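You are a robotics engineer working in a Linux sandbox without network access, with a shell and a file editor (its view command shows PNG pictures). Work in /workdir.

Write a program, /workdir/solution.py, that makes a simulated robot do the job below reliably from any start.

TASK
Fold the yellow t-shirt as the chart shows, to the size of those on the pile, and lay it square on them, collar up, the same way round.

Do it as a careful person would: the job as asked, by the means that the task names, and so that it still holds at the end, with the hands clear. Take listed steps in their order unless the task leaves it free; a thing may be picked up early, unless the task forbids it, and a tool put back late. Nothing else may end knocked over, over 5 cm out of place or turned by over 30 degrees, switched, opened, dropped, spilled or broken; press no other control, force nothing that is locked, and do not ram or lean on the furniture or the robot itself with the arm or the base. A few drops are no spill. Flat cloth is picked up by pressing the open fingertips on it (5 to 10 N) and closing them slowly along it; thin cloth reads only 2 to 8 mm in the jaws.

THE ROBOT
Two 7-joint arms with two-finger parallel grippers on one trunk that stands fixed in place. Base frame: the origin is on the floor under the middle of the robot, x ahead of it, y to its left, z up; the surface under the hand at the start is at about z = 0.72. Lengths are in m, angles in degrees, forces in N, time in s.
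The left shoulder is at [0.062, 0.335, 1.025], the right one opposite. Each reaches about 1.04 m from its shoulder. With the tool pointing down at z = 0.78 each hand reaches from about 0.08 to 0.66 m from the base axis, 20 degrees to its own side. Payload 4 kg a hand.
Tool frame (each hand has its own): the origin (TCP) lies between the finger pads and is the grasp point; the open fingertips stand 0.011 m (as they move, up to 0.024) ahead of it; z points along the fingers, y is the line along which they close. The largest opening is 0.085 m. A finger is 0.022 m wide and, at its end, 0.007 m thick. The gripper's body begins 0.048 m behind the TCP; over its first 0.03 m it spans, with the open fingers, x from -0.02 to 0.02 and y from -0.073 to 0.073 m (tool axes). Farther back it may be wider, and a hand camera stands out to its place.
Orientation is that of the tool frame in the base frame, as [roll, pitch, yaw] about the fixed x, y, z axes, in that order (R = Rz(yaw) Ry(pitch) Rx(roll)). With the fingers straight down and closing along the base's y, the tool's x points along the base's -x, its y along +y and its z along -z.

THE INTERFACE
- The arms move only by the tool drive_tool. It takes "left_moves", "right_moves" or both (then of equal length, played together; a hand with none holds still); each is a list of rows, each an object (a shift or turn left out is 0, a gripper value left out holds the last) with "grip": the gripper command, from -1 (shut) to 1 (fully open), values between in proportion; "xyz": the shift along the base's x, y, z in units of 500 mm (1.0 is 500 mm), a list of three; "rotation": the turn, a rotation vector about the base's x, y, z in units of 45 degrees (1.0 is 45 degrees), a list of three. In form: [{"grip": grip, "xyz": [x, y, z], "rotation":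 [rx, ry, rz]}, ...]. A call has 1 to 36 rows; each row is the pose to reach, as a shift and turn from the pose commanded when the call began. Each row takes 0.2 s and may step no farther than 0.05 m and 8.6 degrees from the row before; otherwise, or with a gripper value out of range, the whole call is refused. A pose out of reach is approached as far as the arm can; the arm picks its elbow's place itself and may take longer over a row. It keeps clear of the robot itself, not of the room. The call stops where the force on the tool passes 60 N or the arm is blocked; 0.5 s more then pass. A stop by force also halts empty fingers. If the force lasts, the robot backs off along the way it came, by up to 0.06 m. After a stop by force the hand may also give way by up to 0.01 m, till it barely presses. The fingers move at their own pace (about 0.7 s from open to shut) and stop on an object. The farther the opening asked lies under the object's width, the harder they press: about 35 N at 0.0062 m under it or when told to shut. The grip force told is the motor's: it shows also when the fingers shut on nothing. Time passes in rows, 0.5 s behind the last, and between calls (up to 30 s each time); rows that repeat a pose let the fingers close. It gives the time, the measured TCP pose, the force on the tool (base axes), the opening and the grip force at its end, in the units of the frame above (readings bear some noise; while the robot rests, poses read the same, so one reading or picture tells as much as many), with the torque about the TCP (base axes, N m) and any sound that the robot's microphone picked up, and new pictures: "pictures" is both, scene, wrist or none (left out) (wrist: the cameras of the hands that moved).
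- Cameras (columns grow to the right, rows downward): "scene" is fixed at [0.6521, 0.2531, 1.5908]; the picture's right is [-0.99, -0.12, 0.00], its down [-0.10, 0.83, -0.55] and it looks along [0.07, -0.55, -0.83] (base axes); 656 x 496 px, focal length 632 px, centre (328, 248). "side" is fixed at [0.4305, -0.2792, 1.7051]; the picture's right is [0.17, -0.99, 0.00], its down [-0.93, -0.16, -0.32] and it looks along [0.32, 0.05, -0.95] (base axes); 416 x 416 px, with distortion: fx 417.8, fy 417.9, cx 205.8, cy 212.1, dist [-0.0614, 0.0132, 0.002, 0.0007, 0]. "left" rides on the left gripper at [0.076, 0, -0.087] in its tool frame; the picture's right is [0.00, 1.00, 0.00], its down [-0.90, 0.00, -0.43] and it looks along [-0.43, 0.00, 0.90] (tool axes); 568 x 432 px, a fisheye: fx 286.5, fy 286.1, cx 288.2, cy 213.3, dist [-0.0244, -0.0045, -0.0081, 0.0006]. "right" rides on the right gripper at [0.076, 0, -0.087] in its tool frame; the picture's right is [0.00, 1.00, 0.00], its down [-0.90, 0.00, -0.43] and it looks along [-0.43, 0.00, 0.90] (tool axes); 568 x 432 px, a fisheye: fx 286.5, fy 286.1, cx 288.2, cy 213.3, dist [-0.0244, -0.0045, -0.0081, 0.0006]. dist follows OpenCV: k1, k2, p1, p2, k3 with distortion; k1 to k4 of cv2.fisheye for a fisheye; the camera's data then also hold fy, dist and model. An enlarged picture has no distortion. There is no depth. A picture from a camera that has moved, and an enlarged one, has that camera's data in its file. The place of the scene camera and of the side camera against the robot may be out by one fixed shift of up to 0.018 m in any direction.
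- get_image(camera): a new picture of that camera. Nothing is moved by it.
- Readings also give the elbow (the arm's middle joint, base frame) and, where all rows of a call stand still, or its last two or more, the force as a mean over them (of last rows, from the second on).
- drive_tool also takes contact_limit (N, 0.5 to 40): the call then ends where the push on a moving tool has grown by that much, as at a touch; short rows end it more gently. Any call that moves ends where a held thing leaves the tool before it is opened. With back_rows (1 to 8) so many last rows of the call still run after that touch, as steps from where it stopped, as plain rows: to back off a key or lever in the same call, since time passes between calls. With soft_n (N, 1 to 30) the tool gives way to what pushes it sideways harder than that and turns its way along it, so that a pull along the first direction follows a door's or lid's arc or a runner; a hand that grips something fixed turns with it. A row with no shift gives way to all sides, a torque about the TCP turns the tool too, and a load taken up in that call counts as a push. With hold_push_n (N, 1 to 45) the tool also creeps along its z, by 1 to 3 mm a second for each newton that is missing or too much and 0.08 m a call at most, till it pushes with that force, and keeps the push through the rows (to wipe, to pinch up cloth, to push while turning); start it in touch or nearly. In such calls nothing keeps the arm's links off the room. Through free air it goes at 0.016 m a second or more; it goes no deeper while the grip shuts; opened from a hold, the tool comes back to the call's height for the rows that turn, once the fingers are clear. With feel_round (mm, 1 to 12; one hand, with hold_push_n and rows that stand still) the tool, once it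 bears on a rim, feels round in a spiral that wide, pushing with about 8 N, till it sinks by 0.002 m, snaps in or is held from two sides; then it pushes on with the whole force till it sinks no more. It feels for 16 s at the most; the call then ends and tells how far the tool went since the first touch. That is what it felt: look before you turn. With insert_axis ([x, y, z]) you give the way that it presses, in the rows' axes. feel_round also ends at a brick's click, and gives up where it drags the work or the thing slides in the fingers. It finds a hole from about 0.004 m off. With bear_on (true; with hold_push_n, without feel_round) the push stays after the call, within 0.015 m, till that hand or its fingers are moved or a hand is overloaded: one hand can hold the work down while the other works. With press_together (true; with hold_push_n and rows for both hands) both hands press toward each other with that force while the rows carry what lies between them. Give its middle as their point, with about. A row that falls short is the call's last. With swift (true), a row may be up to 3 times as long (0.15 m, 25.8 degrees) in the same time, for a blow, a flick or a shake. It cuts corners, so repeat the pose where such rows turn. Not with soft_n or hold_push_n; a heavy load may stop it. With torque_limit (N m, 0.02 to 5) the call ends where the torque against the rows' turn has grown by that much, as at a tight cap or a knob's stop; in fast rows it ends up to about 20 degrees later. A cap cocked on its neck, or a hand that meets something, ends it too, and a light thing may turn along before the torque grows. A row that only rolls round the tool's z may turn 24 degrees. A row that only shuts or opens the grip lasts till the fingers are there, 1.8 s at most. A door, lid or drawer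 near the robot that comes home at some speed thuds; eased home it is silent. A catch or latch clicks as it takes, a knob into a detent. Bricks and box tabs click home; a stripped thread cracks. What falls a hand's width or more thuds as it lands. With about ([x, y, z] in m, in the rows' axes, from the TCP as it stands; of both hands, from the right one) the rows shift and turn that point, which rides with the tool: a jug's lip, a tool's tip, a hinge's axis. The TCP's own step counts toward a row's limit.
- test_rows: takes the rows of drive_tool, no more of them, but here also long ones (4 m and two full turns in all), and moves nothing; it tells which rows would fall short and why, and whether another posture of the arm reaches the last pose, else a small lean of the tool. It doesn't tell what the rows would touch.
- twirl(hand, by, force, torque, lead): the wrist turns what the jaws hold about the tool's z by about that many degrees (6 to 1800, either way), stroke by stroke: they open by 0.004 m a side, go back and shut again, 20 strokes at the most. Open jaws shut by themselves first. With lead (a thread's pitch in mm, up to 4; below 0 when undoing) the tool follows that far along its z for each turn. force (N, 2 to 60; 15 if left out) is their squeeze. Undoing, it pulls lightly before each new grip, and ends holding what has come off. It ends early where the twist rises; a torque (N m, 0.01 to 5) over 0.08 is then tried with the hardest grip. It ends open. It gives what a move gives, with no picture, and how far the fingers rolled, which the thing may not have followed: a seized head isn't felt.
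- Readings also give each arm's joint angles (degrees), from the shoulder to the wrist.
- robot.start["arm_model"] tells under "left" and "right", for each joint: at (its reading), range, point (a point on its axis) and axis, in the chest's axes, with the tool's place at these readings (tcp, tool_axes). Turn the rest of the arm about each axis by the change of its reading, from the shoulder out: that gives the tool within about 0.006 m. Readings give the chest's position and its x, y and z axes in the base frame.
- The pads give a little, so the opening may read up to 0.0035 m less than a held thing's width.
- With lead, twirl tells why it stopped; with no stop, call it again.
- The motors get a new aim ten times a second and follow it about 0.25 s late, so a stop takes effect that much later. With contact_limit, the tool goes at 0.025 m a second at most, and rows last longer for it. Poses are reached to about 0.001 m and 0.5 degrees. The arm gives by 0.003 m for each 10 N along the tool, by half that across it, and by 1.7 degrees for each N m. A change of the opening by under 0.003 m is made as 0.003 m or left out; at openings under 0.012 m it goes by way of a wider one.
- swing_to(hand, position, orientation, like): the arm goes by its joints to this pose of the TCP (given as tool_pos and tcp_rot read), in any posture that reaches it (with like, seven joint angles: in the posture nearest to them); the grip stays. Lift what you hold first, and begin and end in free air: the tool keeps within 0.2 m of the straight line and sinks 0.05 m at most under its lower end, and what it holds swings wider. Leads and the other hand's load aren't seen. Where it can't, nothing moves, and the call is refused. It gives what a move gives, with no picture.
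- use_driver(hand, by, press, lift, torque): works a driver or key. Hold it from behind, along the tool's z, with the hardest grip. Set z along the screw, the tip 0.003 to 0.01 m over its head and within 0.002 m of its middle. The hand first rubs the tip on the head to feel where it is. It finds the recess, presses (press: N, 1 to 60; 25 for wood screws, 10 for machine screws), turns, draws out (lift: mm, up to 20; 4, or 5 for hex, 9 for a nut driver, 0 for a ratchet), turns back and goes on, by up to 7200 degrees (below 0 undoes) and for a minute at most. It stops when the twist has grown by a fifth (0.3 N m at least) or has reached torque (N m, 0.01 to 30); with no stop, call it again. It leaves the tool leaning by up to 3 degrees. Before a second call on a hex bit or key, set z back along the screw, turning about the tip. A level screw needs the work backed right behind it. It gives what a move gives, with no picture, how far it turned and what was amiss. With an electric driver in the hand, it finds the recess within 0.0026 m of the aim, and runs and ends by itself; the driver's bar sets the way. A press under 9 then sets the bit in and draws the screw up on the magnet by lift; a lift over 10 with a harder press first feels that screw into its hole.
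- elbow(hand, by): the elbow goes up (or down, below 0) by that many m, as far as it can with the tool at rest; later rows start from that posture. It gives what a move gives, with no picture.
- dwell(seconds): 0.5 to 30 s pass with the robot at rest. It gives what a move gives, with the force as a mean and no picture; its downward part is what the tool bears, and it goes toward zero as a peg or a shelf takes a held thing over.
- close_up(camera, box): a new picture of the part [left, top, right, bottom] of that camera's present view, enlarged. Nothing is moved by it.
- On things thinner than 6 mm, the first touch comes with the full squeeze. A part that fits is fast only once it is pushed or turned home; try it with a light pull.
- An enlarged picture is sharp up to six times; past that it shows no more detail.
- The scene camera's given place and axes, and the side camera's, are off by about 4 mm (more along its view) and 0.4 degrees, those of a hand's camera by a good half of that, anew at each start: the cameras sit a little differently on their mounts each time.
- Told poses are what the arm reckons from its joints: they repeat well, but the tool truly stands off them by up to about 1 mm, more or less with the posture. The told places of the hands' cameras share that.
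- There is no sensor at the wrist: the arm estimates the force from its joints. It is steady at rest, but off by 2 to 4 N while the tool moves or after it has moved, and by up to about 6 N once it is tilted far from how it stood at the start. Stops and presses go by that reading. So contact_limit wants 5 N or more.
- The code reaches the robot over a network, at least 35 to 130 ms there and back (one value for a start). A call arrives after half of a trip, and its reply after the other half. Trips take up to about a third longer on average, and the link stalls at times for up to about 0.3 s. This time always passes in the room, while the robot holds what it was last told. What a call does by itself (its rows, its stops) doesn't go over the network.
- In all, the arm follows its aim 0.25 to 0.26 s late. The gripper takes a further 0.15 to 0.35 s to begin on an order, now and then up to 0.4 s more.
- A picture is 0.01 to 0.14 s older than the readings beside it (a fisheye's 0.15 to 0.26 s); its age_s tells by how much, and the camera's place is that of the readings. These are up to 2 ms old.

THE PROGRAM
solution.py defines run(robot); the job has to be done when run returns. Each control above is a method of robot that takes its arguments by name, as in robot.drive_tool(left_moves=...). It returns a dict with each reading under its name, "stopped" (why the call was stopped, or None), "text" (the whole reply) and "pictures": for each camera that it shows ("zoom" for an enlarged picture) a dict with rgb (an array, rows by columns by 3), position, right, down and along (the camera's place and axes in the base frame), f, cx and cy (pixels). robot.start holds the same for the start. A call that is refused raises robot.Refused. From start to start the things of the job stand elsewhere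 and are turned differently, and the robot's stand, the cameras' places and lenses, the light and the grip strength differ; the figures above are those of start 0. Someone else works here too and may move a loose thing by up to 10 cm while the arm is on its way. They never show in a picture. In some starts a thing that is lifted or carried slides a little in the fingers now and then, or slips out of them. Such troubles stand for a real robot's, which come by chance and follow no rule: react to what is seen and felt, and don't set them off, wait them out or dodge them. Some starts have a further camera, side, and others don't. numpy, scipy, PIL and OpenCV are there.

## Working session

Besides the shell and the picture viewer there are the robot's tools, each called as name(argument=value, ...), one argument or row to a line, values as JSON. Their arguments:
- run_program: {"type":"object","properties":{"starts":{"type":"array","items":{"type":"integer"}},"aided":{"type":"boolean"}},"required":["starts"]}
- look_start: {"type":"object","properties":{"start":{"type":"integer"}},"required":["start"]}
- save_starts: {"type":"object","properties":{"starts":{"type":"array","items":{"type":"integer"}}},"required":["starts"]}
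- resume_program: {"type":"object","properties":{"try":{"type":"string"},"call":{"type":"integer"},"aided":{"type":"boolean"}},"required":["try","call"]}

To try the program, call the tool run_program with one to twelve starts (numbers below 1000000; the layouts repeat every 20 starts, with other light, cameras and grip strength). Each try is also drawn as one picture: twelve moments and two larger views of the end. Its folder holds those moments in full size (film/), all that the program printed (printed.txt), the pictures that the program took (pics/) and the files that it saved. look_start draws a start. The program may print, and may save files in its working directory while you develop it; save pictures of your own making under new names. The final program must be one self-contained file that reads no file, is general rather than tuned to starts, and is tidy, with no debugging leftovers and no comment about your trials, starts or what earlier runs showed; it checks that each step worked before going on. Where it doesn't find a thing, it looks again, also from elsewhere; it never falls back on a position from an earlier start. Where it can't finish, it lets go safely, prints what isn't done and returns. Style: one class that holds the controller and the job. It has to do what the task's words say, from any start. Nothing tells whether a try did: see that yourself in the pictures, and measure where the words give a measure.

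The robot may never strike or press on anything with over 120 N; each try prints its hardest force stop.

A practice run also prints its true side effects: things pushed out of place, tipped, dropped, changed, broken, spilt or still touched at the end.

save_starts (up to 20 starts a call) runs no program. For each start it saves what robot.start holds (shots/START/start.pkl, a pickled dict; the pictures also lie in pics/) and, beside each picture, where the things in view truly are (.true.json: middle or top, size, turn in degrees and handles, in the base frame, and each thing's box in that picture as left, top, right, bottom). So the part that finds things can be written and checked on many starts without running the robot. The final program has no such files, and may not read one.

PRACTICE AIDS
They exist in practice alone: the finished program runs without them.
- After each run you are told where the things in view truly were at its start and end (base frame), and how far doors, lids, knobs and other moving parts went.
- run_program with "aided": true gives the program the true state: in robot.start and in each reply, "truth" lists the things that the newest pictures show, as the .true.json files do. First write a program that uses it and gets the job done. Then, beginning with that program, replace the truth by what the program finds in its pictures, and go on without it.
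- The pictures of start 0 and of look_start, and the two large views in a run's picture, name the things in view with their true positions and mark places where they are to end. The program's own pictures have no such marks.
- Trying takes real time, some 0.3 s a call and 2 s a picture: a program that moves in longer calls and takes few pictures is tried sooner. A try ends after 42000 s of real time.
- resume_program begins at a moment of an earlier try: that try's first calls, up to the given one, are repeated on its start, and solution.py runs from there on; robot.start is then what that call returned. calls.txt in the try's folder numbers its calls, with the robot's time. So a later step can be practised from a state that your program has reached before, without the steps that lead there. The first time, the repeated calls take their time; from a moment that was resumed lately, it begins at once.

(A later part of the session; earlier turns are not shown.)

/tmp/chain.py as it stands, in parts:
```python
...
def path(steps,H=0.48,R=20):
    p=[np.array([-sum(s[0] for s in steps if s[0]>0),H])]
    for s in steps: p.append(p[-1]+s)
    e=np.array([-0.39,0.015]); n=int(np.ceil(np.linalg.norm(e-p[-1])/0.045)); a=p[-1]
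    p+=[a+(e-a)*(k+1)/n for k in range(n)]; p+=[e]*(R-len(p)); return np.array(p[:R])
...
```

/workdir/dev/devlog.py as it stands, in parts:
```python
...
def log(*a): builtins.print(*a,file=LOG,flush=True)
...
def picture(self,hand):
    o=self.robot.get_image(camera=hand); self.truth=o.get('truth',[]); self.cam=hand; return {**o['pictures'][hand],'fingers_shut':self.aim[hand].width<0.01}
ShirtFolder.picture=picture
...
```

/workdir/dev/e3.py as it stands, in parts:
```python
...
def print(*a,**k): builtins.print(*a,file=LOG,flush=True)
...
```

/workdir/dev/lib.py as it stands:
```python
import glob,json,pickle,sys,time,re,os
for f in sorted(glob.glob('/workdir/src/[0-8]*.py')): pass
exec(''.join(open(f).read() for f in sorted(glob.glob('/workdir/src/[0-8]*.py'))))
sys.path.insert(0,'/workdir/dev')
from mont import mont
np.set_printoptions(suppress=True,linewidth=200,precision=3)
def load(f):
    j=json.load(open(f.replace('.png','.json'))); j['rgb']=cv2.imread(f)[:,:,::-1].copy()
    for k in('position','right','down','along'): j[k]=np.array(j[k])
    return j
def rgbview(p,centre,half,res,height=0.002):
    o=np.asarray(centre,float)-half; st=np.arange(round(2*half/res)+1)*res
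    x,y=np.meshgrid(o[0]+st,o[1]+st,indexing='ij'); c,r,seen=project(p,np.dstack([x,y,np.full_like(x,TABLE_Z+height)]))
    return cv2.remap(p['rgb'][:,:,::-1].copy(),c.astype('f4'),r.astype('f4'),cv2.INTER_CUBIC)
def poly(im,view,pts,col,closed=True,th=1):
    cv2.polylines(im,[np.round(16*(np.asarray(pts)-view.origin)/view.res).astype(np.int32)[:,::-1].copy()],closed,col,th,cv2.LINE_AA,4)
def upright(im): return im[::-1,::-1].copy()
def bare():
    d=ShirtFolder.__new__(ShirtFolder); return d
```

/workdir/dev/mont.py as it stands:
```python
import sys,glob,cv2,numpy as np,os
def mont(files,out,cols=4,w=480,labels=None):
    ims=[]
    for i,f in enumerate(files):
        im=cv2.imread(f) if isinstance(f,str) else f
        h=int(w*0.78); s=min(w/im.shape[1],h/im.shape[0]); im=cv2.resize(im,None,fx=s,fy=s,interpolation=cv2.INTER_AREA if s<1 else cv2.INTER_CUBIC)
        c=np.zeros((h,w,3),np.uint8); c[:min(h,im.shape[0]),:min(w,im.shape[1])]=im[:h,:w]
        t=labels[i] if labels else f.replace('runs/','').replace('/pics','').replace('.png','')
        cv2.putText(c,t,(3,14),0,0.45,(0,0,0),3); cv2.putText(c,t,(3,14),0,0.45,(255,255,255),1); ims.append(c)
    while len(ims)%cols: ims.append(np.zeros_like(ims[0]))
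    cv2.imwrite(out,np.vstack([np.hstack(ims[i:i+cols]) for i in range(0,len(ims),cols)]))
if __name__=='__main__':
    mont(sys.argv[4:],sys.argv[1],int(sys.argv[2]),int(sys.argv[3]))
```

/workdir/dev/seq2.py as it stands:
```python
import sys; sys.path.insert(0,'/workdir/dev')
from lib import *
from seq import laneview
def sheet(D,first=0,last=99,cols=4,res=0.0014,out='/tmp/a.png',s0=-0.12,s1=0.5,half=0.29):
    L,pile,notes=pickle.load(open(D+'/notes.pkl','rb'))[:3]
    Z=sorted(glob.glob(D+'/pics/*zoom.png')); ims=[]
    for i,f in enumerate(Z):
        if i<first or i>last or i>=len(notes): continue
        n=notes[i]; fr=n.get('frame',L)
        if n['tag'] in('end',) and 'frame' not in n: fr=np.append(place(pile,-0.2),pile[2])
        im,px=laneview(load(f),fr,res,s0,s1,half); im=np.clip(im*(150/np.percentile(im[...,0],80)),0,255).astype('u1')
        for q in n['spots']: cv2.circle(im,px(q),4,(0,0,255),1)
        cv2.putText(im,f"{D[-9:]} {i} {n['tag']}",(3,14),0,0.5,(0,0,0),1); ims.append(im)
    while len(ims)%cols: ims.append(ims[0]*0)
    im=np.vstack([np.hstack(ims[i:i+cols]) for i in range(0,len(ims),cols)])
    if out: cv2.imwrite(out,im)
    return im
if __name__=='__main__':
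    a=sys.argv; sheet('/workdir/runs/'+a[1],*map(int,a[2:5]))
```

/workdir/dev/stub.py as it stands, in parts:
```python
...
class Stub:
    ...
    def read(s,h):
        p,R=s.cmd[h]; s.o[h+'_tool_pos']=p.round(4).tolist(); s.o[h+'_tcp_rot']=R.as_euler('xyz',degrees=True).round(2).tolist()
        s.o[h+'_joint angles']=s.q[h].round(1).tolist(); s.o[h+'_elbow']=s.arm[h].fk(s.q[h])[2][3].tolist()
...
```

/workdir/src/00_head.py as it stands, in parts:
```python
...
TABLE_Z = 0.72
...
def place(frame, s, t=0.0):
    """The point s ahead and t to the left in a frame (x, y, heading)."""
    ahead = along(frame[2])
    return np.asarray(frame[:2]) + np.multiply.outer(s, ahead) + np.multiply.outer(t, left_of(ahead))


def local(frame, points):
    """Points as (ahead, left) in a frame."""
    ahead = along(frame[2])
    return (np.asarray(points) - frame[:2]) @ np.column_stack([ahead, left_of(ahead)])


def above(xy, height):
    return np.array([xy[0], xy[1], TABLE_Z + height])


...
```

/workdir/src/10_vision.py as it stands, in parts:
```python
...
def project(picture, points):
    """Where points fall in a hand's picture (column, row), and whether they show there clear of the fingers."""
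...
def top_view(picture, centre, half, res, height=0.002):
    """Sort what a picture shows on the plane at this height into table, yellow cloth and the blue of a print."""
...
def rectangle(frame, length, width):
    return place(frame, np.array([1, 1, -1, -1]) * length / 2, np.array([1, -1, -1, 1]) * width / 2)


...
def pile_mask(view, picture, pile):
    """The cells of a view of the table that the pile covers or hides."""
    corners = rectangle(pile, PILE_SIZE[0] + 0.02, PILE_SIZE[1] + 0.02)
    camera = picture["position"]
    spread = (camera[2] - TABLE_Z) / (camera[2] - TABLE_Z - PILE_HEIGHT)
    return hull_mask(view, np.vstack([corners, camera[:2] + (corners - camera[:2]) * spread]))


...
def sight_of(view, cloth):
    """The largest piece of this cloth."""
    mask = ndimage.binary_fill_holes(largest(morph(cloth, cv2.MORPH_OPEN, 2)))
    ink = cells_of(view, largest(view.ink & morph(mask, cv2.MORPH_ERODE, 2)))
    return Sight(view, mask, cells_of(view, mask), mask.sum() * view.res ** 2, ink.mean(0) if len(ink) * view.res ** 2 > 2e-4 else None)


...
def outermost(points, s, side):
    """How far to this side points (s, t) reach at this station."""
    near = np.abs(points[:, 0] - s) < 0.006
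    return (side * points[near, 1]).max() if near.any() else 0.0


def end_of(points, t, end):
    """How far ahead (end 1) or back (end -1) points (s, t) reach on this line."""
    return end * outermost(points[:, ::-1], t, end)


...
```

View /tmp/a.png

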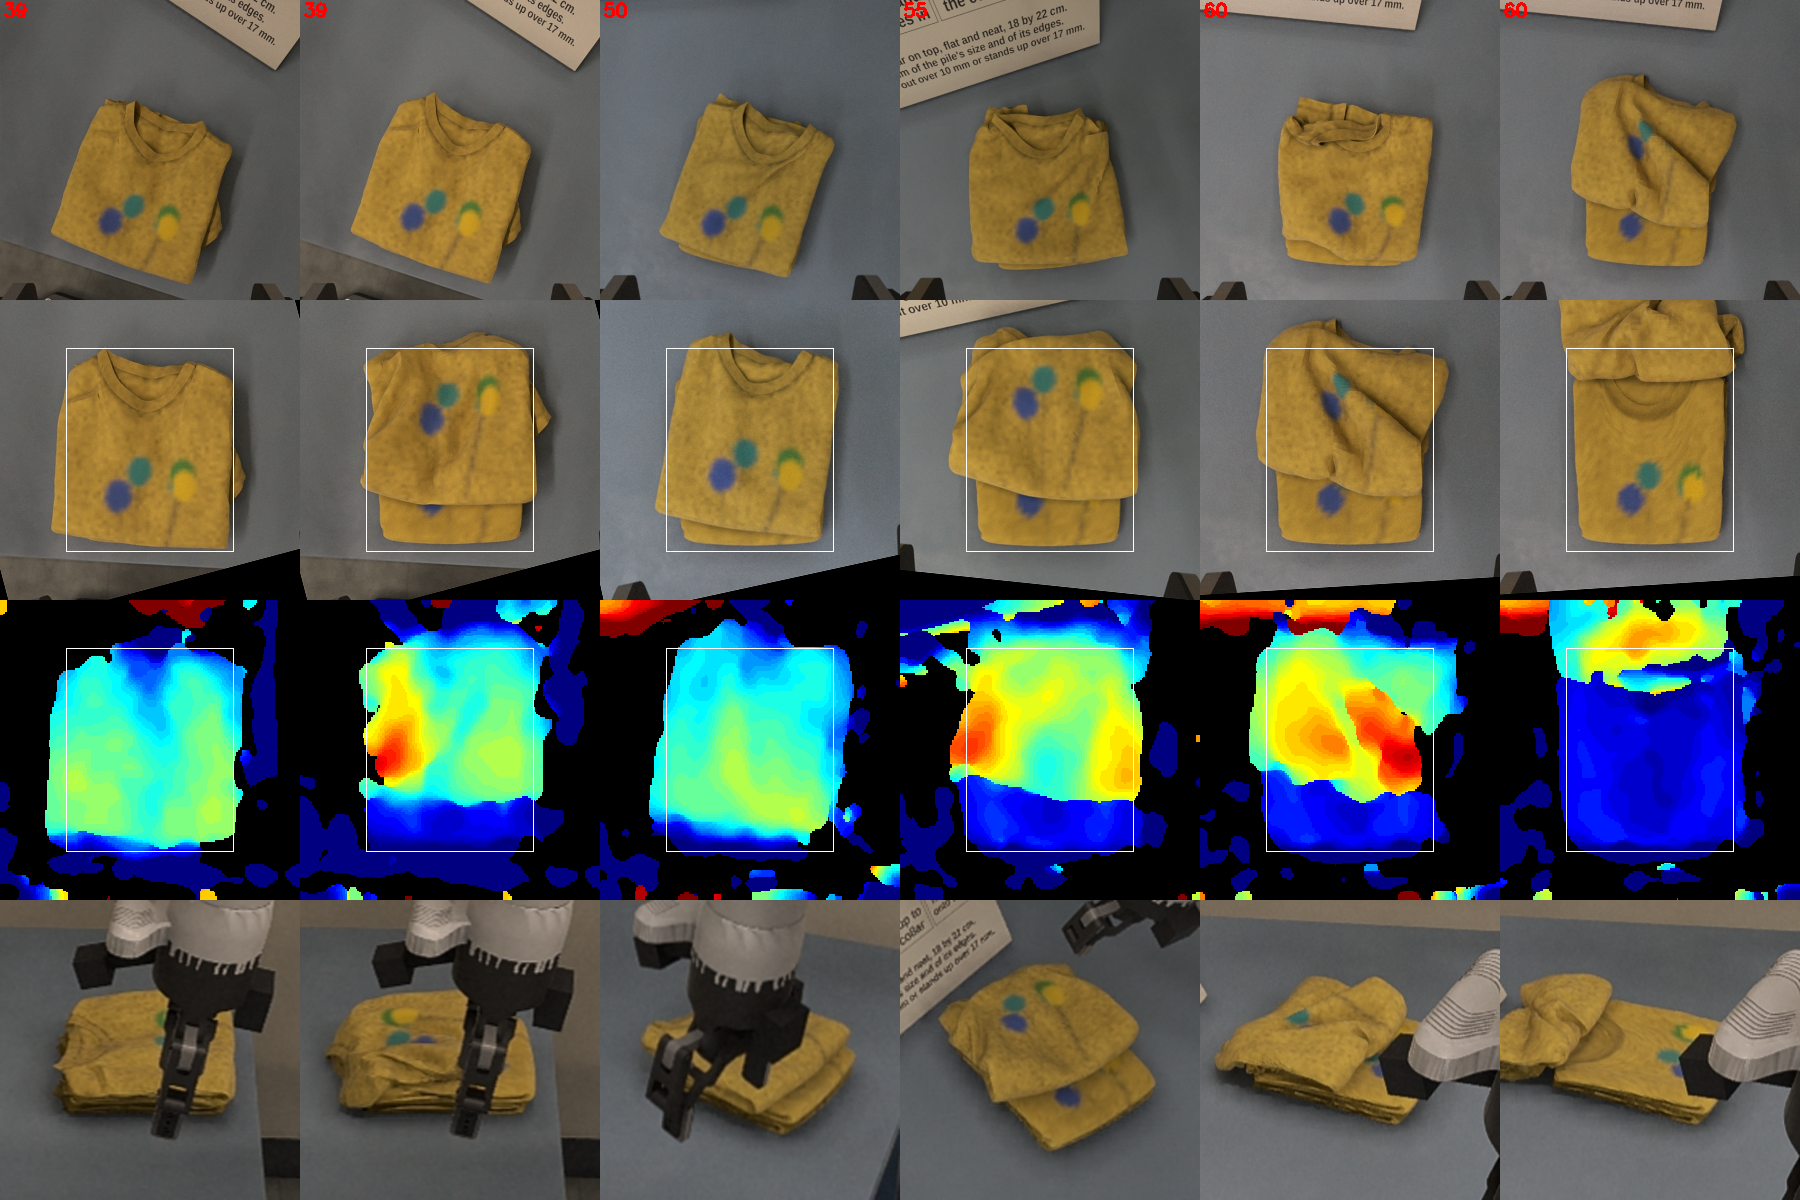

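```bash
cd /workdir; cat dev/stage.py; python3 dev/stage.py 017 39 41 44 48 50 53 55 60
```

```text
import sys; sys.path.insert(0,'/workdir/dev')
from seq2 import *
# stage.py run n1 n2 ...: last F, sides, hem for each start as rows
rows=[]
for n in sys.argv[2:]:
    D=f'/workdir/runs/{sys.argv[1]}_start{n}'; notes=pickle.load(open(D+'/notes.pkl','rb'))[2]; tags=[x['tag'] for x in notes]
    if 'side' not in tags: continue
    i=tags.index('side'); j=tags.index('hem') if 'hem' in tags else len(tags)-1
    idx=[i-1,i,j-1,j]
    rows.append(np.hstack([sheet(D,k,k,1,0.00125,None,-0.1,0.48,0.26 if k==i-1 else 0.22) for k in idx]))
cv2.imwrite('/tmp/a.png',np.vstack(rows))
```

View /tmp/a.png

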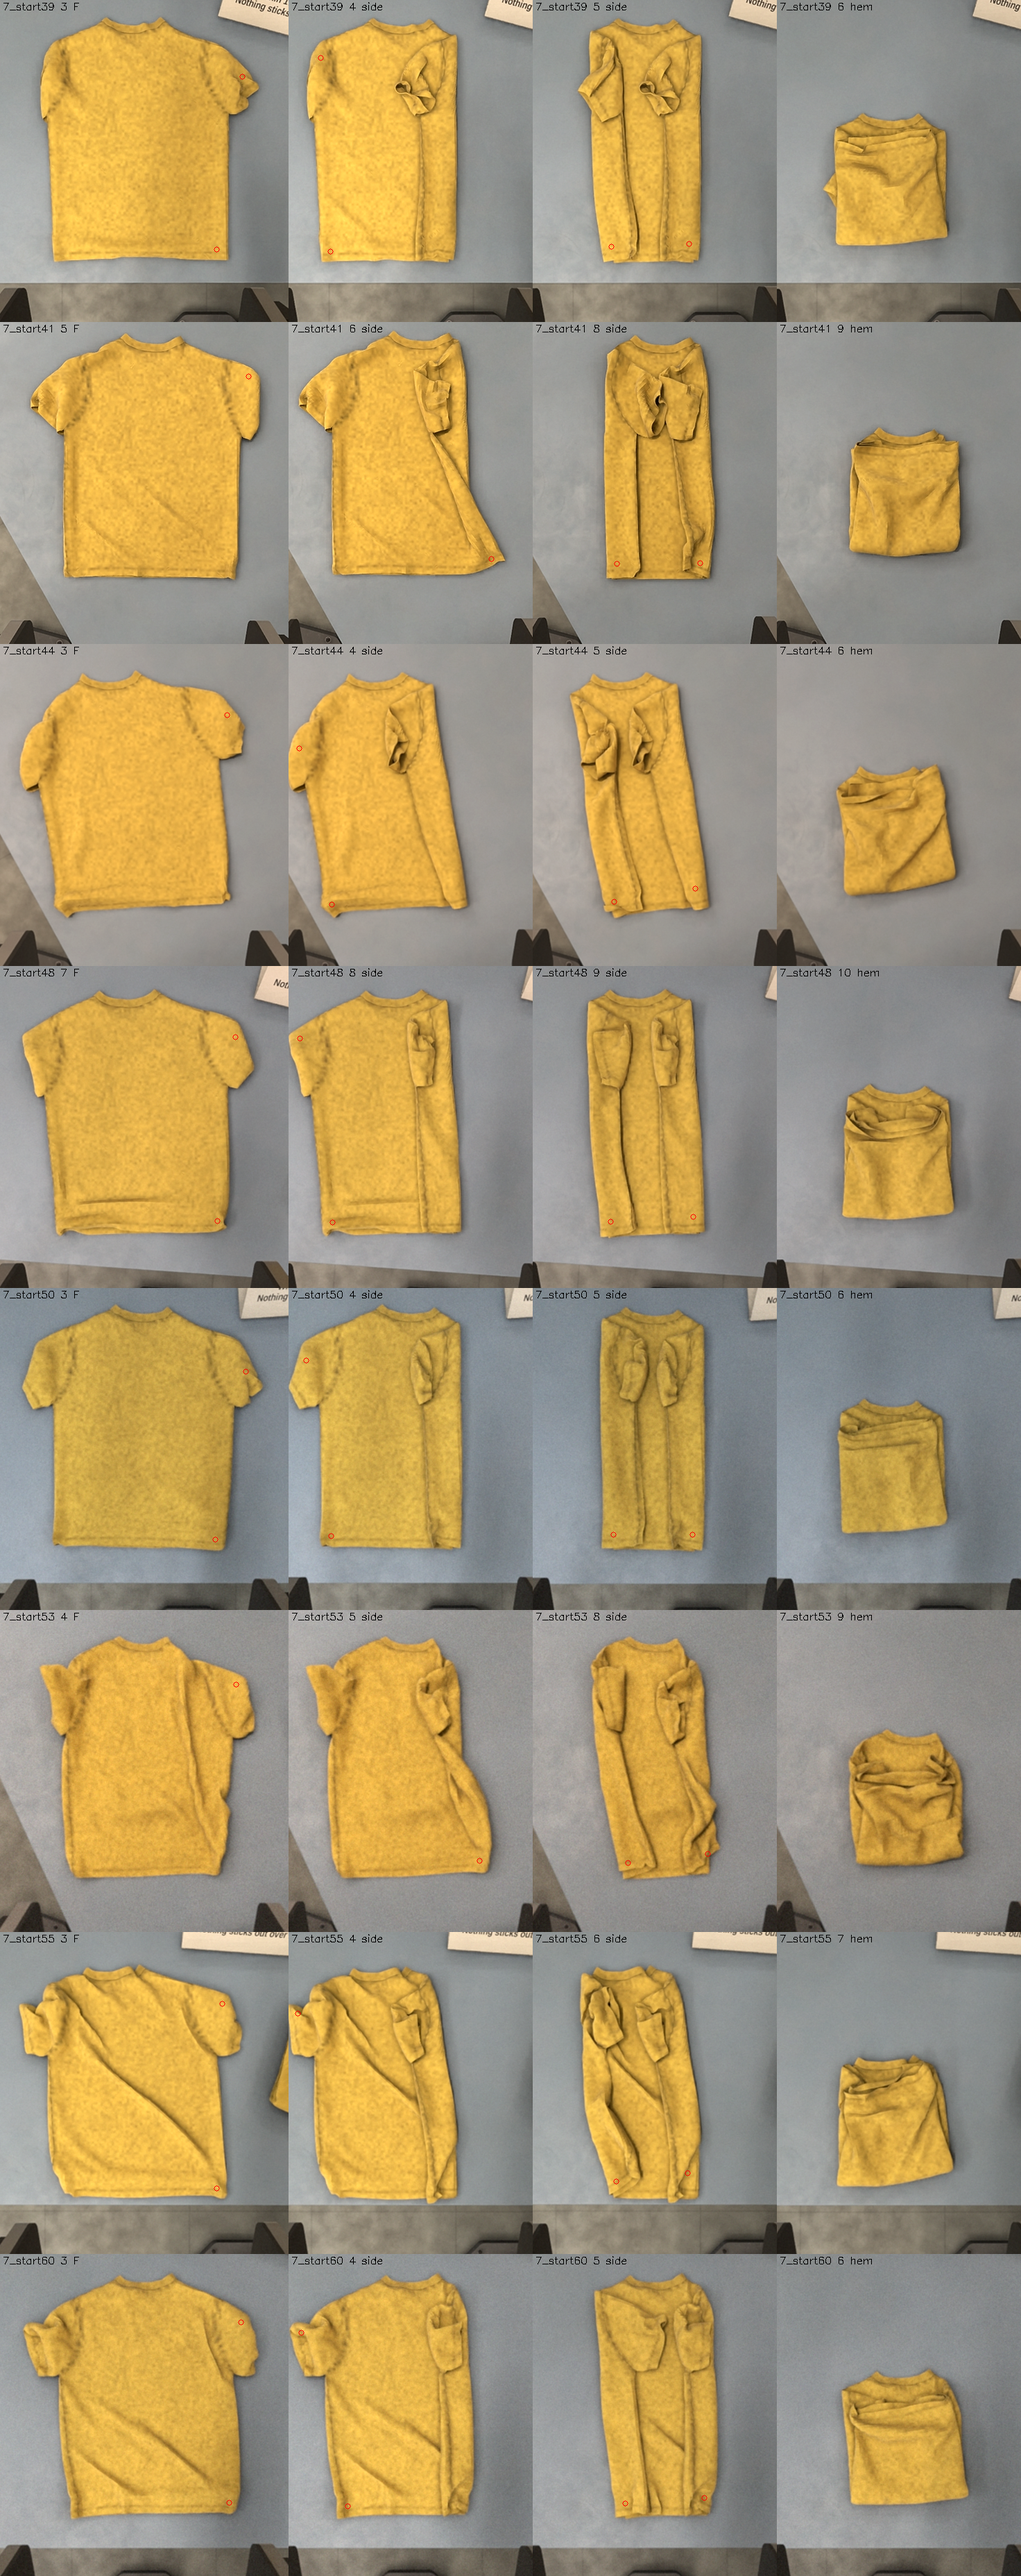

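```bash
cd /workdir; for r in 017_start39 017_start50 017_start55 017_start60 017_start48 017_start44 017_start41 016_start22 016_start32; do echo == $r; grep -A9 -E "^STRIP" runs/$r/log.txt | grep -E "STRIP|pinch|fold_hem|GRIPS|COLLAR|PACKET" | sed 's/J([^)]*)//g' | cut -c1-200; done
```

```text
== 017_start39
STRIP (.732,.282,2.053) (.421,.195) over (4,6,11,18)
GRIPS r f92 s(3,26) l f92 s(5,-14)
 pinch 11r 59s t=132 R(.551,.204,.728) F(0,0,4) w4.0  L(.547,.344,.724) F(-4,0,6) w3.5 
 fold_hem 16r 146s t=137 L(.536,.344,.877) F(-2,2,1) w3.3  R(.541,.204,.880) F(0,-2,-2) w4.0 
COLLAR (.000,.000)
 fold_hem 7r 101s t=139 L(.697,.351,.754) F(-0,0,2) w3.3  R(.702,.211,.758) F(-1,-1,0) w4.0 
 fold_hem 6r 68s t=142 R(.730,.210,.810) F(-0,-1,-1) w50.4  L(.725,.352,.800) F(-1,0,3) w49.9 
== 017_start50
STRIP (.749,.184,.169) (.419,.183) over (2,1,10,2)
GRIPS r f90 s(4,26) l f90 s(5,-14)
 pinch 11r 58s t=127 R(.567,.113,.726) F(-1,1,1) w2.6  L(.567,.255,.724) F(-1,1,5) w2.6 
 fold_hem 16r 92s t=131 L(.554,.255,.873) F(0,-2,-0) w2.6  R(.554,.113,.877) F(-3,0,-0) w2.6 
COLLAR (.010,.013)
 fold_hem 8r 58s t=134 L(.729,.266,.752) F(0,-1,0) w2.6  R(.733,.124,.757) F(0,0,-0) w2.6 
 fold_hem 6r 55s t=136 R(.761,.125,.807) F(-0,1,-3) w50.5  L(.756,.267,.796) F(0,-0,-1) w50.5 
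== 017_start55
STRIP (.697,.413,6.269) (.409,.189) over (12,5,10,8)
GRIPS r f96 s(0,26) l f96 s(5,-14)
 pinch 11r 59s t=141 R(.537,.328,.729) F(-0,0,4) w6.0  L(.522,.456,.725) F(-4,0,5) w4.8 
 fold_hem 15r 140s t=145 L(.490,.453,.860) F(-1,2,-2) w4.8  R(.505,.325,.862) F(-1,2,-1) w5.3 
COLLAR (.012,-.009)
 fold_hem 7r 119s t=148 L(.654,.465,.755) F(-0,1,-1) w4.8  R(.667,.337,.759) F(-2,1,1) w5.3 
 fold_hem 6r 47s t=150 R(.694,.340,.813) F(-1,2,-1) w50.0  L(.681,.468,.802) F(-1,0,-1) w50.3 
== 017_start60
STRIP (.750,-.007,4.050) (.417,.201) over (5,6,11,3)
GRIPS l f-86 s(6,-26) r f-86 s(3,14)
 pinch 11r 56s t=134 L(.561,.053,.726) F(-2,-2,3) w2.9  R(.572,-.089,.725) F(-3,0,4) w5.2 
 fold_hem 16r 155s t=138 L(.549,.052,.876) F(-2,-2,1) w2.9  R(.558,-.090,.873) F(0,0,0) w5.2 
COLLAR (-.003,-.001)
 fold_hem 6r 96s t=141 L(.701,.061,.756) F(-2,-1,1) w2.9  R(.710,-.081,.752) F(1,2,-1) w5.2 
 fold_hem 6r 45s t=143 R(.738,-.080,.798) F(0,0,-2) w50.0  L(.729,.064,.800) F(-0,-1,-1) w50.4 
== 017_start48
STRIP (.754,.143,7.256) (.426,.191) over (2,2,12,3)
GRIPS r f97 s(1,26) l f97 s(6,-13)
 pinch 11r 98s t=226 R(.579,.045,.728) F(-2,-0,4) w4.4  L(.559,.191,.724) F(-2,1,5) w4.0 
 fold_hem 16r 179s t=230 L(.556,.191,.881) F(0,2,1) w3.6  R(.575,.044,.885) F(-1,0,-1) w4.4 
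COLLAR (-.008,-.014)
 fold_hem 7r 113s t=232 L(.708,.200,.753) F(0,1,-1) w3.6  R(.723,.052,.756) F(-0,-1,-0) w4.4 
 fold_hem 6r 85s t=235 R(.751,.055,.805) F(-2,-1,-0) w50.0  L(.736,.202,.800) F(0,-0,-0) w50.4 
== 017_start44
STRIP (.791,-.221,25.228) (.416,.189) over (9,3,15,5)
GRIPS l f-65 s(15,-22) r f-65 s(-2,14)
 pinch 11r 87s t=139 L(.597,-.232,.728) F(-3,-3,4) w3.2  R(.659,-.365,.726) F(-2,-1,3) w4.3 
 fold_hem 16r 182s t=144 L(.585,-.236,.878) F(-0,-1,-1) w3.2  R(.648,-.370,.876) F(-0,-2,-4) w4.3 
COLLAR (-.002,-.016)
 fold_hem 7r 94s t=147 L(.733,-.181,.756) F(-1,-3,-1) w3.2  R(.790,-.317,.753) F(-3,-1,-1) w4.3 
 fold_hem 6r 73s t=150 L(.759,-.170,.805) F(-0,0,-1) w49.9  R(.817,-.306,.805) F(1,-0,-2) w49.9 
== 017_start41
STRIP (.823,-.247,16.521) (.422,.189) over (1,6,12,2)
GRIPS l f-73 s(12,-24) r f-73 s(0,15)
 pinch 11r 89s t=210 L(.624,-.227,.726) F(2,1,2) w7.6  R(.668,-.371,.725) F(-1,-0,5) w3.6 
 fold_hem 16r 174s t=214 L(.616,-.230,.881) F(0,0,1) w4.4  R(.660,-.375,.879) F(1,-0,-0) w3.6 
COLLAR (.005,-.004)
 fold_hem 7r 103s t=217 L(.784,-.184,.758) F(2,1,-0) w4.4  R(.826,-.328,.755) F(2,1,0) w3.6 
 fold_hem 6r 67s t=219 L(.810,-.175,.809) F(-1,-1,0) w50.0  R(.853,-.321,.808) F(1,-1,-1) w50.4 
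== 016_start22
STRIP (.768,.294,.553) (.427,.177) over (2,3,10,2)
GRIPS r f91 s(4,26) l f91 s(5,-14)
 pinch 11r 151s t=130 R(.580,.231,.728) F(-3,2,5) w4.8  L(.580,.357,.725) F(-1,1,5) w3.2 
 fold_hem 16r 155s t=134 L(.586,.357,.884) F(-0,-1,1) w2.9  R(.587,.230,.890) F(-1,2,-2) w4.8 
COLLAR (-.006,-.014)
 fold_hem 7r 101s t=137 L(.754,.346,.743) F(1,-0,0) w2.9  R(.750,.219,.749) F(-2,1,2) w4.8 
 fold_hem 6r 69s t=140 R(.778,.218,.804) F(-2,2,1) w50.4  L(.782,.345,.790) F(-0,0,1) w49.6 
== 016_start32
STRIP (.781,.200,3.632) (.420,.190) over (5,8,13,3)
GRIPS r f94 s(2,26) l f94 s(5,-14)
 pinch 11r 134s t=126 R(.606,.121,.728) F(-3,1,7) w4.0  L(.597,.256,.725) F(-1,1,7) w3.2 
 fold_hem 16r 155s t=131 L(.595,.256,.878) F(-1,0,0) w3.2  R(.603,.119,.882) F(-0,1,0) w4.0 
COLLAR (-.002,-.012)
 fold_hem 7r 85s t=133 L(.762,.257,.743) F(-0,1,1) w3.2  R(.766,.119,.748) F(-1,2,2) w4.0 
 fold_hem 6r 56s t=135 R(.792,.121,.800) F(-1,1,0) w49.7  L(.790,.257,.791) F(-0,0,0) w50.1 
```

```bash
cd /workdir; cat dev/seq2.py dev/inhand.py; ls runs/017_start50/pics | grep png | tr '\n' ' '
```

```text
import sys; sys.path.insert(0,'/workdir/dev')
from lib import *
from seq import laneview
def sheet(D,first=0,last=99,cols=4,res=0.0014,out='/tmp/a.png',s0=-0.12,s1=0.5,half=0.29):
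    L,pile,notes=pickle.load(open(D+'/notes.pkl','rb'))[:3]
    Z=sorted(glob.glob(D+'/pics/*zoom.png')); ims=[]
    for i,f in enumerate(Z):
        if i<first or i>last or i>=len(notes): continue
        n=notes[i]; fr=n.get('frame',L)
        if n['tag'] in('end',) and 'frame' not in n: fr=np.append(place(pile,-0.2),pile[2])
        im,px=laneview(load(f),fr,res,s0,s1,half); im=np.clip(im*(150/np.percentile(im[...,0],80)),0,255).astype('u1')
        for q in n['spots']: cv2.circle(im,px(q),4,(0,0,255),1)
        cv2.putText(im,f"{D[-9:]} {i} {n['tag']}",(3,14),0,0.5,(0,0,0),1); ims.append(im)
    while len(ims)%cols: ims.append(ims[0]*0)
    im=np.vstack([np.hstack(ims[i:i+cols]) for i in range(0,len(ims),cols)])
    if out: cv2.imwrite(out,im)
    return im
if __name__=='__main__':
    a=sys.argv; sheet('/workdir/runs/'+a[1],*map(int,a[2:5]))
import sys; sys.path.insert(0,'/workdir/dev')
from lib import *
rows=[]
for n in sys.argv[2:]:
    D=f'/workdir/runs/{sys.argv[1]}_start{n}'; pile=pickle.load(open(D+'/notes.pkl','rb'))[1]
    P=sorted(glob.glob(D+'/pics/*.png')); S=[i for i,f in enumerate(P) if 'scene' in f and '000_' not in f]
    i=S[1]; p=load(P[i]); c,r,_=project(p,above(pile,0.05)[None]); m=p['f']*0.19/np.linalg.norm(p['position']-above(pile,0.05))
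    ims=[cv2.resize(cv2.getRectSubPix(cv2.imread(P[i]),(int(2*m),)*2,(float(c[0]),float(r[0]))),(432,432),interpolation=cv2.INTER_CUBIC)]
    ims+=[cv2.imread(P[j]) for j in (i-2,i-1)]; cv2.putText(ims[0],n,(3,16),0,0.6,(0,0,255),2)
    rows.append(np.hstack(ims))
cv2.imwrite('/tmp/a.png',np.vstack(rows))
000_left.png 000_right.png 000_scene.png 000_side.png 005_left.png 006_right.png 008_left.png 009_right.png 012_right.png 013_zoom.png 023_left.png 024_zoom.png 034_left.png 035_zoom.png 045_left.png 046_zoom.png 055_left.png 056_zoom.png 064_left.png 065_zoom.png 070_right.png 073_left.png 074_right.png 075_scene.png 078_left.png 079_zoom.png 087_left.png 088_zoom.png 090_right.png 097_left.png 098_right.png 099_scene.png 102_right.png 104_right.png 107_right.png 108_zoom.png 109_scene.png 113_right.png 116_right.png 118_right.png 119_zoom.png 120_scene.png 127_right.png 129_right.png 131_right.png 132_zoom.png 133_scene.png 139_right.png 141_right.png 144_right.png 145_zoom.png 146_scene.png 
```

```bash
cd /workdir; cat > dev/hemhand.py <<'E'
import sys; sys.path.insert(0,'/workdir/dev')
from lib import *
rows=[]
for n in sys.argv[2:]:
    D=f'/workdir/runs/{sys.argv[1]}_start{n}'; L=pickle.load(open(D+'/notes.pkl','rb'))[0]
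    P=sorted(glob.glob(D+'/pics/*.png')); S=[i for i,f in enumerate(P) if 'scene' in f and '000_' not in f]
    i=S[0]; p=load(P[i]); X=above(place(L,0.14),0.02); c,r,_=project(p,X[None]); m=p['f']*0.19/np.linalg.norm(p['position']-X)
    ims=[cv2.resize(cv2.getRectSubPix(cv2.imread(P[i]),(int(2*m),)*2,(float(c[0]),float(r[0]))),(380,380),interpolation=cv2.INTER_CUBIC)]
    ims+=[cv2.resize(cv2.imread(P[j]),(500,380)) for j in (i-3,i-2,i-1)]; cv2.putText(ims[0],n,(3,16),0,0.6,(0,0,255),2)
    rows.append(np.hstack(ims))
cv2.imwrite('/tmp/a.png',np.vstack(rows))
E
python3 dev/hemhand.py 017 50 39 48 44
```

```text
(no output)
```

View /tmp/a.png

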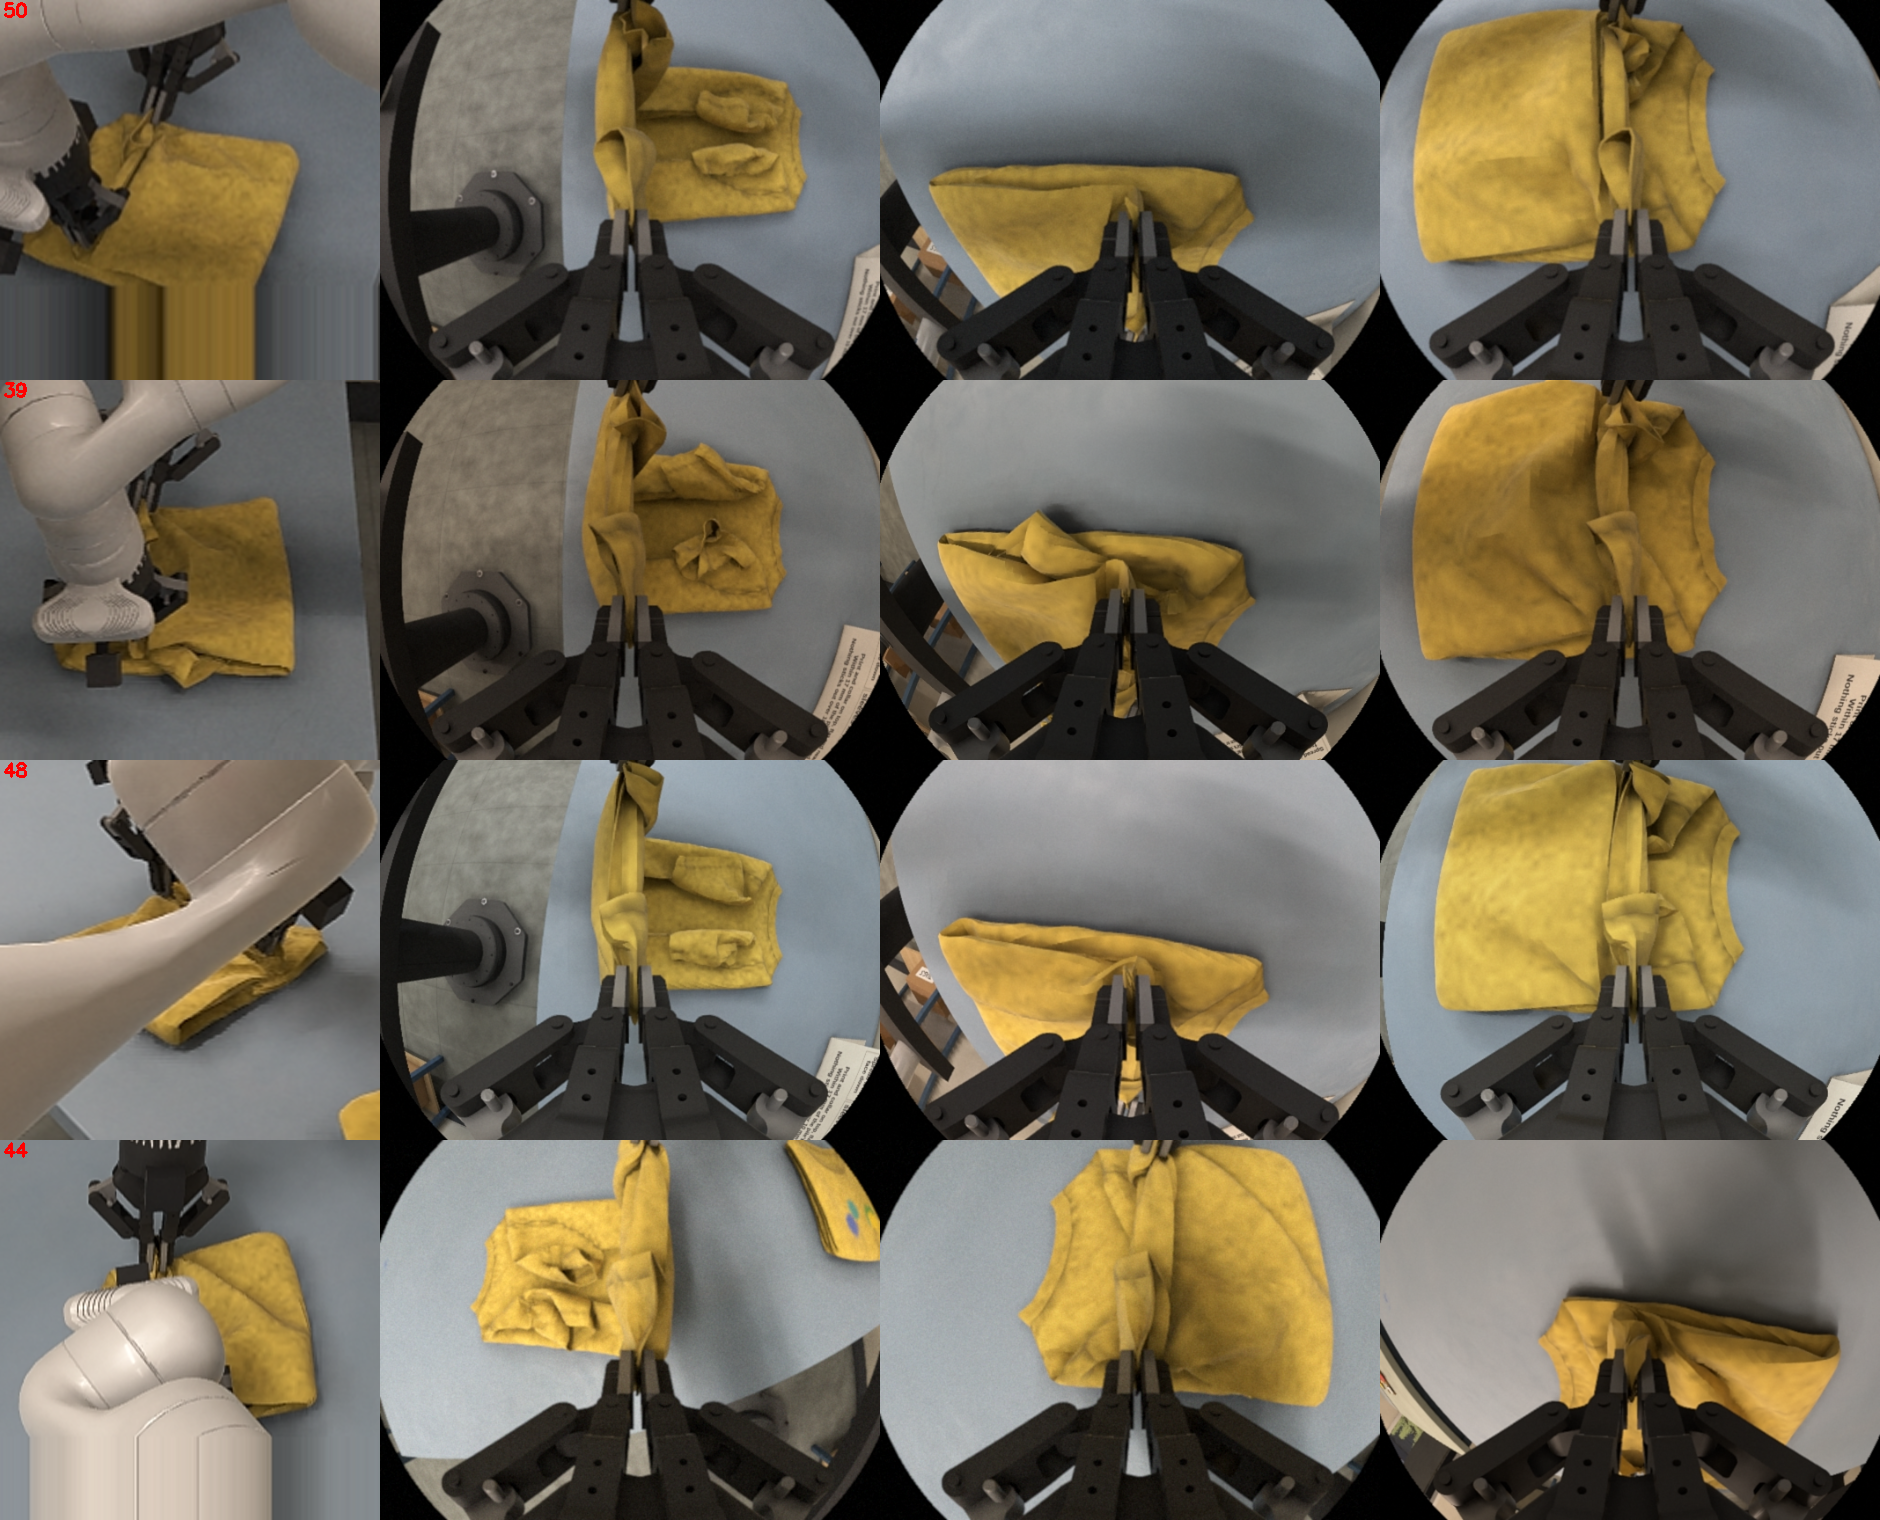

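```bash
cd /workdir; cat dev/lib.py; cat > dev/hemloop.py <<'E'
import sys; sys.path.insert(0,'/workdir/dev')
from lib import *
import re
ims=[]
for D in sorted(glob.glob('/workdir/runs/01[67]_start*')):
    L,pile,notes=pickle.load(open(D+'/notes.pkl','rb'))[:3]; log=open(D+'/log.txt').read()
    if 'PACKET' not in log: continue
    P=sorted(glob.glob(D+'/pics/*.png')); S=[i for i,f in enumerate(P) if 'scene' in f and '000_' not in f]; i=S[0]
    far='left' if 'left' in P[i-3] else 'right'; f=[g for g in P[i-2:i] if far in g][0]
    pk=np.array(re.search(r'PACKET \(([^)]*)\)',log).group(1).split(','),float)
    out=[]
    for g,shut,th in((P[i-3],True,0.008),(f,True,0.012),(P[i+1],False,0.012)):
        p={**load(g),'fingers_shut':shut}; v=top_view(p,pk[:2],0.3,0.002,th); s=sight_of(v,(v.cloth|v.ink)&~pile_mask(v,p,pile)); o=local(pk,s.points)
        out.append([*(end_of(o,t,-1) for t in(0.07,0,-0.07)),*(max(end_of(o,k*t,1) for t in(0.04,0.05,0.06)) for k in(1,-1)),*(k*outermost(o,st,k) for st in(-0.07,0.07) for k in(1,-1))])
        st=np.arange(-0.17,0.17,0.0017); a,b=np.meshgrid(st,st,indexing='ij'); c,r,sh=project(p,np.dstack([place(pk,-a,-b),np.full_like(a,TABLE_Z+th)]))
        im=cv2.remap(p['rgb'][...,::-1].copy(),c.astype('f4'),r.astype('f4'),cv2.INTER_LINEAR); im[~sh]//=2; cv2.putText(im,D[-11:],(3,12),0,0.4,(0,0,255),1)
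        cv2.rectangle(im,(100-54,100-65),(100+54,100+65),(255,255,255),1); ims.append(im)
    o=np.round(1000*np.array(out)).astype(int); print(D[-11:],far[0],'after',o[2],'before-after',o[1]-o[2],'mid',(o[0]-o[2])[[3,4,7,8]])
while len(ims)%9: ims.append(ims[0]*0)
cv2.imwrite('/tmp/a.png',np.vstack([np.hstack(ims[i:i+9]) for i in range(0,len(ims),9)]))
E
python3 dev/hemloop.py
```

```text
import glob,json,pickle,sys,time,re,os
for f in sorted(glob.glob('/workdir/src/[0-8]*.py')): pass
exec(''.join(open(f).read() for f in sorted(glob.glob('/workdir/src/[0-8]*.py'))))
sys.path.insert(0,'/workdir/dev')
from mont import mont
np.set_printoptions(suppress=True,linewidth=200,precision=3)
def load(f):
    j=json.load(open(f.replace('.png','.json'))); j['rgb']=cv2.imread(f)[:,:,::-1].copy()
    for k in('position','right','down','along'): j[k]=np.array(j[k])
    return j
def rgbview(p,centre,half,res,height=0.002):
    o=np.asarray(centre,float)-half; st=np.arange(round(2*half/res)+1)*res
    x,y=np.meshgrid(o[0]+st,o[1]+st,indexing='ij'); c,r,seen=project(p,np.dstack([x,y,np.full_like(x,TABLE_Z+height)]))
    return cv2.remap(p['rgb'][:,:,::-1].copy(),c.astype('f4'),r.astype('f4'),cv2.INTER_CUBIC)
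def poly(im,view,pts,col,closed=True,th=1):
    cv2.polylines(im,[np.round(16*(np.asarray(pts)-view.origin)/view.res).astype(np.int32)[:,::-1].copy()],closed,col,th,cv2.LINE_AA,4)
def upright(im): return im[::-1,::-1].copy()
def bare():
    d=ShirtFolder.__new__(ShirtFolder); return d
016_start21 l after [-102 -104 -102  116  108   99  -98   92  -93] before-after [ 10   3  11   3   3  -7 -20 -35  -1] mid [  2   1 -10  -6]
016_start22 r after [-104 -104 -103  111  108   88  -90   90  -87] before-after [ 17   4  10  -7 -10  11   0  -7  35] mid [-3 -8 -2  2]
016_start24 l after [-108 -107 -100  116  111  109 -108   95  -99] before-after [ -7  -3  -7  -7 -10  -6 -16 -20  13] mid [-6 -4 -3  5]
016_start25 l after [-110 -109 -104  117  112   92  -94   99 -101] before-after [  4   2  17  -1   0  -6 -13 -23  17] mid [ 3  9 -7  9]
016_start32 r after [-101 -104 -104  114  105   96  -96   95  -96] before-after [20  0 -2 -6 -2 -8 -8 -3 26] mid [-2  0 -2 -8]
016_start34 r after [-111 -106 -100  114  110  104  -95   99 -101] before-after [18  6  8 -4 -2 28  0  2 41] mid [-2  0  3 -5]
016_start63 l after [ -98 -105 -102  112  112   94  -93   90  -96] before-after [ 14  14  21   0  -3   0 -22 -22  -5] mid [ 1  1  4 17]
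017_start39 r after [-112 -110 -102  118  118   94  -98   98  -98] before-after [  2 -10 -12  -6  -6   8  -6  -8  30] mid [-4 -6 -6 -8]
017_start41 l after [-105 -110 -102  113  114   98 -100   96  -94] before-after [  0   0  -6   1  -1  -6 -34 -22   5] mid [ 3  2 -8  9]
017_start44 l after [-103 -106 -101  116  105  102  -96   92  -95] before-after [-12  -5  -6  -3  -5  -5 -17 -14  -5] mid [-1 -4 -4 -6]
017_start48 r after [-109 -113 -107  123  118   96  -96   89  -93] before-after [-6 -1 -5 -7 -6  4 -2 -6 16] mid [-9 -6 -2 -1]
017_start50 r after [-112 -110 -105  120  114   93  -92   92  -91] before-after [ -4 -10 -12   0  -2  12   2  -2  22] mid [4 4 4 0]
017_start53 l after [-109 -115 -109  120  112   96  -95   94  -91] before-after [-12  -6 -20  -5  -5   4 -25 -16  11] mid [  0   2   3 -11]
017_start55 r after [-108 -110 -101  116  111   99 -102   88  -87] before-after [ 0  0 -2  3 -2  4 -5  4 26] mid [10  0  4 -8]
017_start60 l after [-105 -113 -114  123  116  104 -101   99  -99] before-after [ -6  -7 -12  -4  -1  -7 -13 -32  -5] mid [ -4   1  -4 -12]
```

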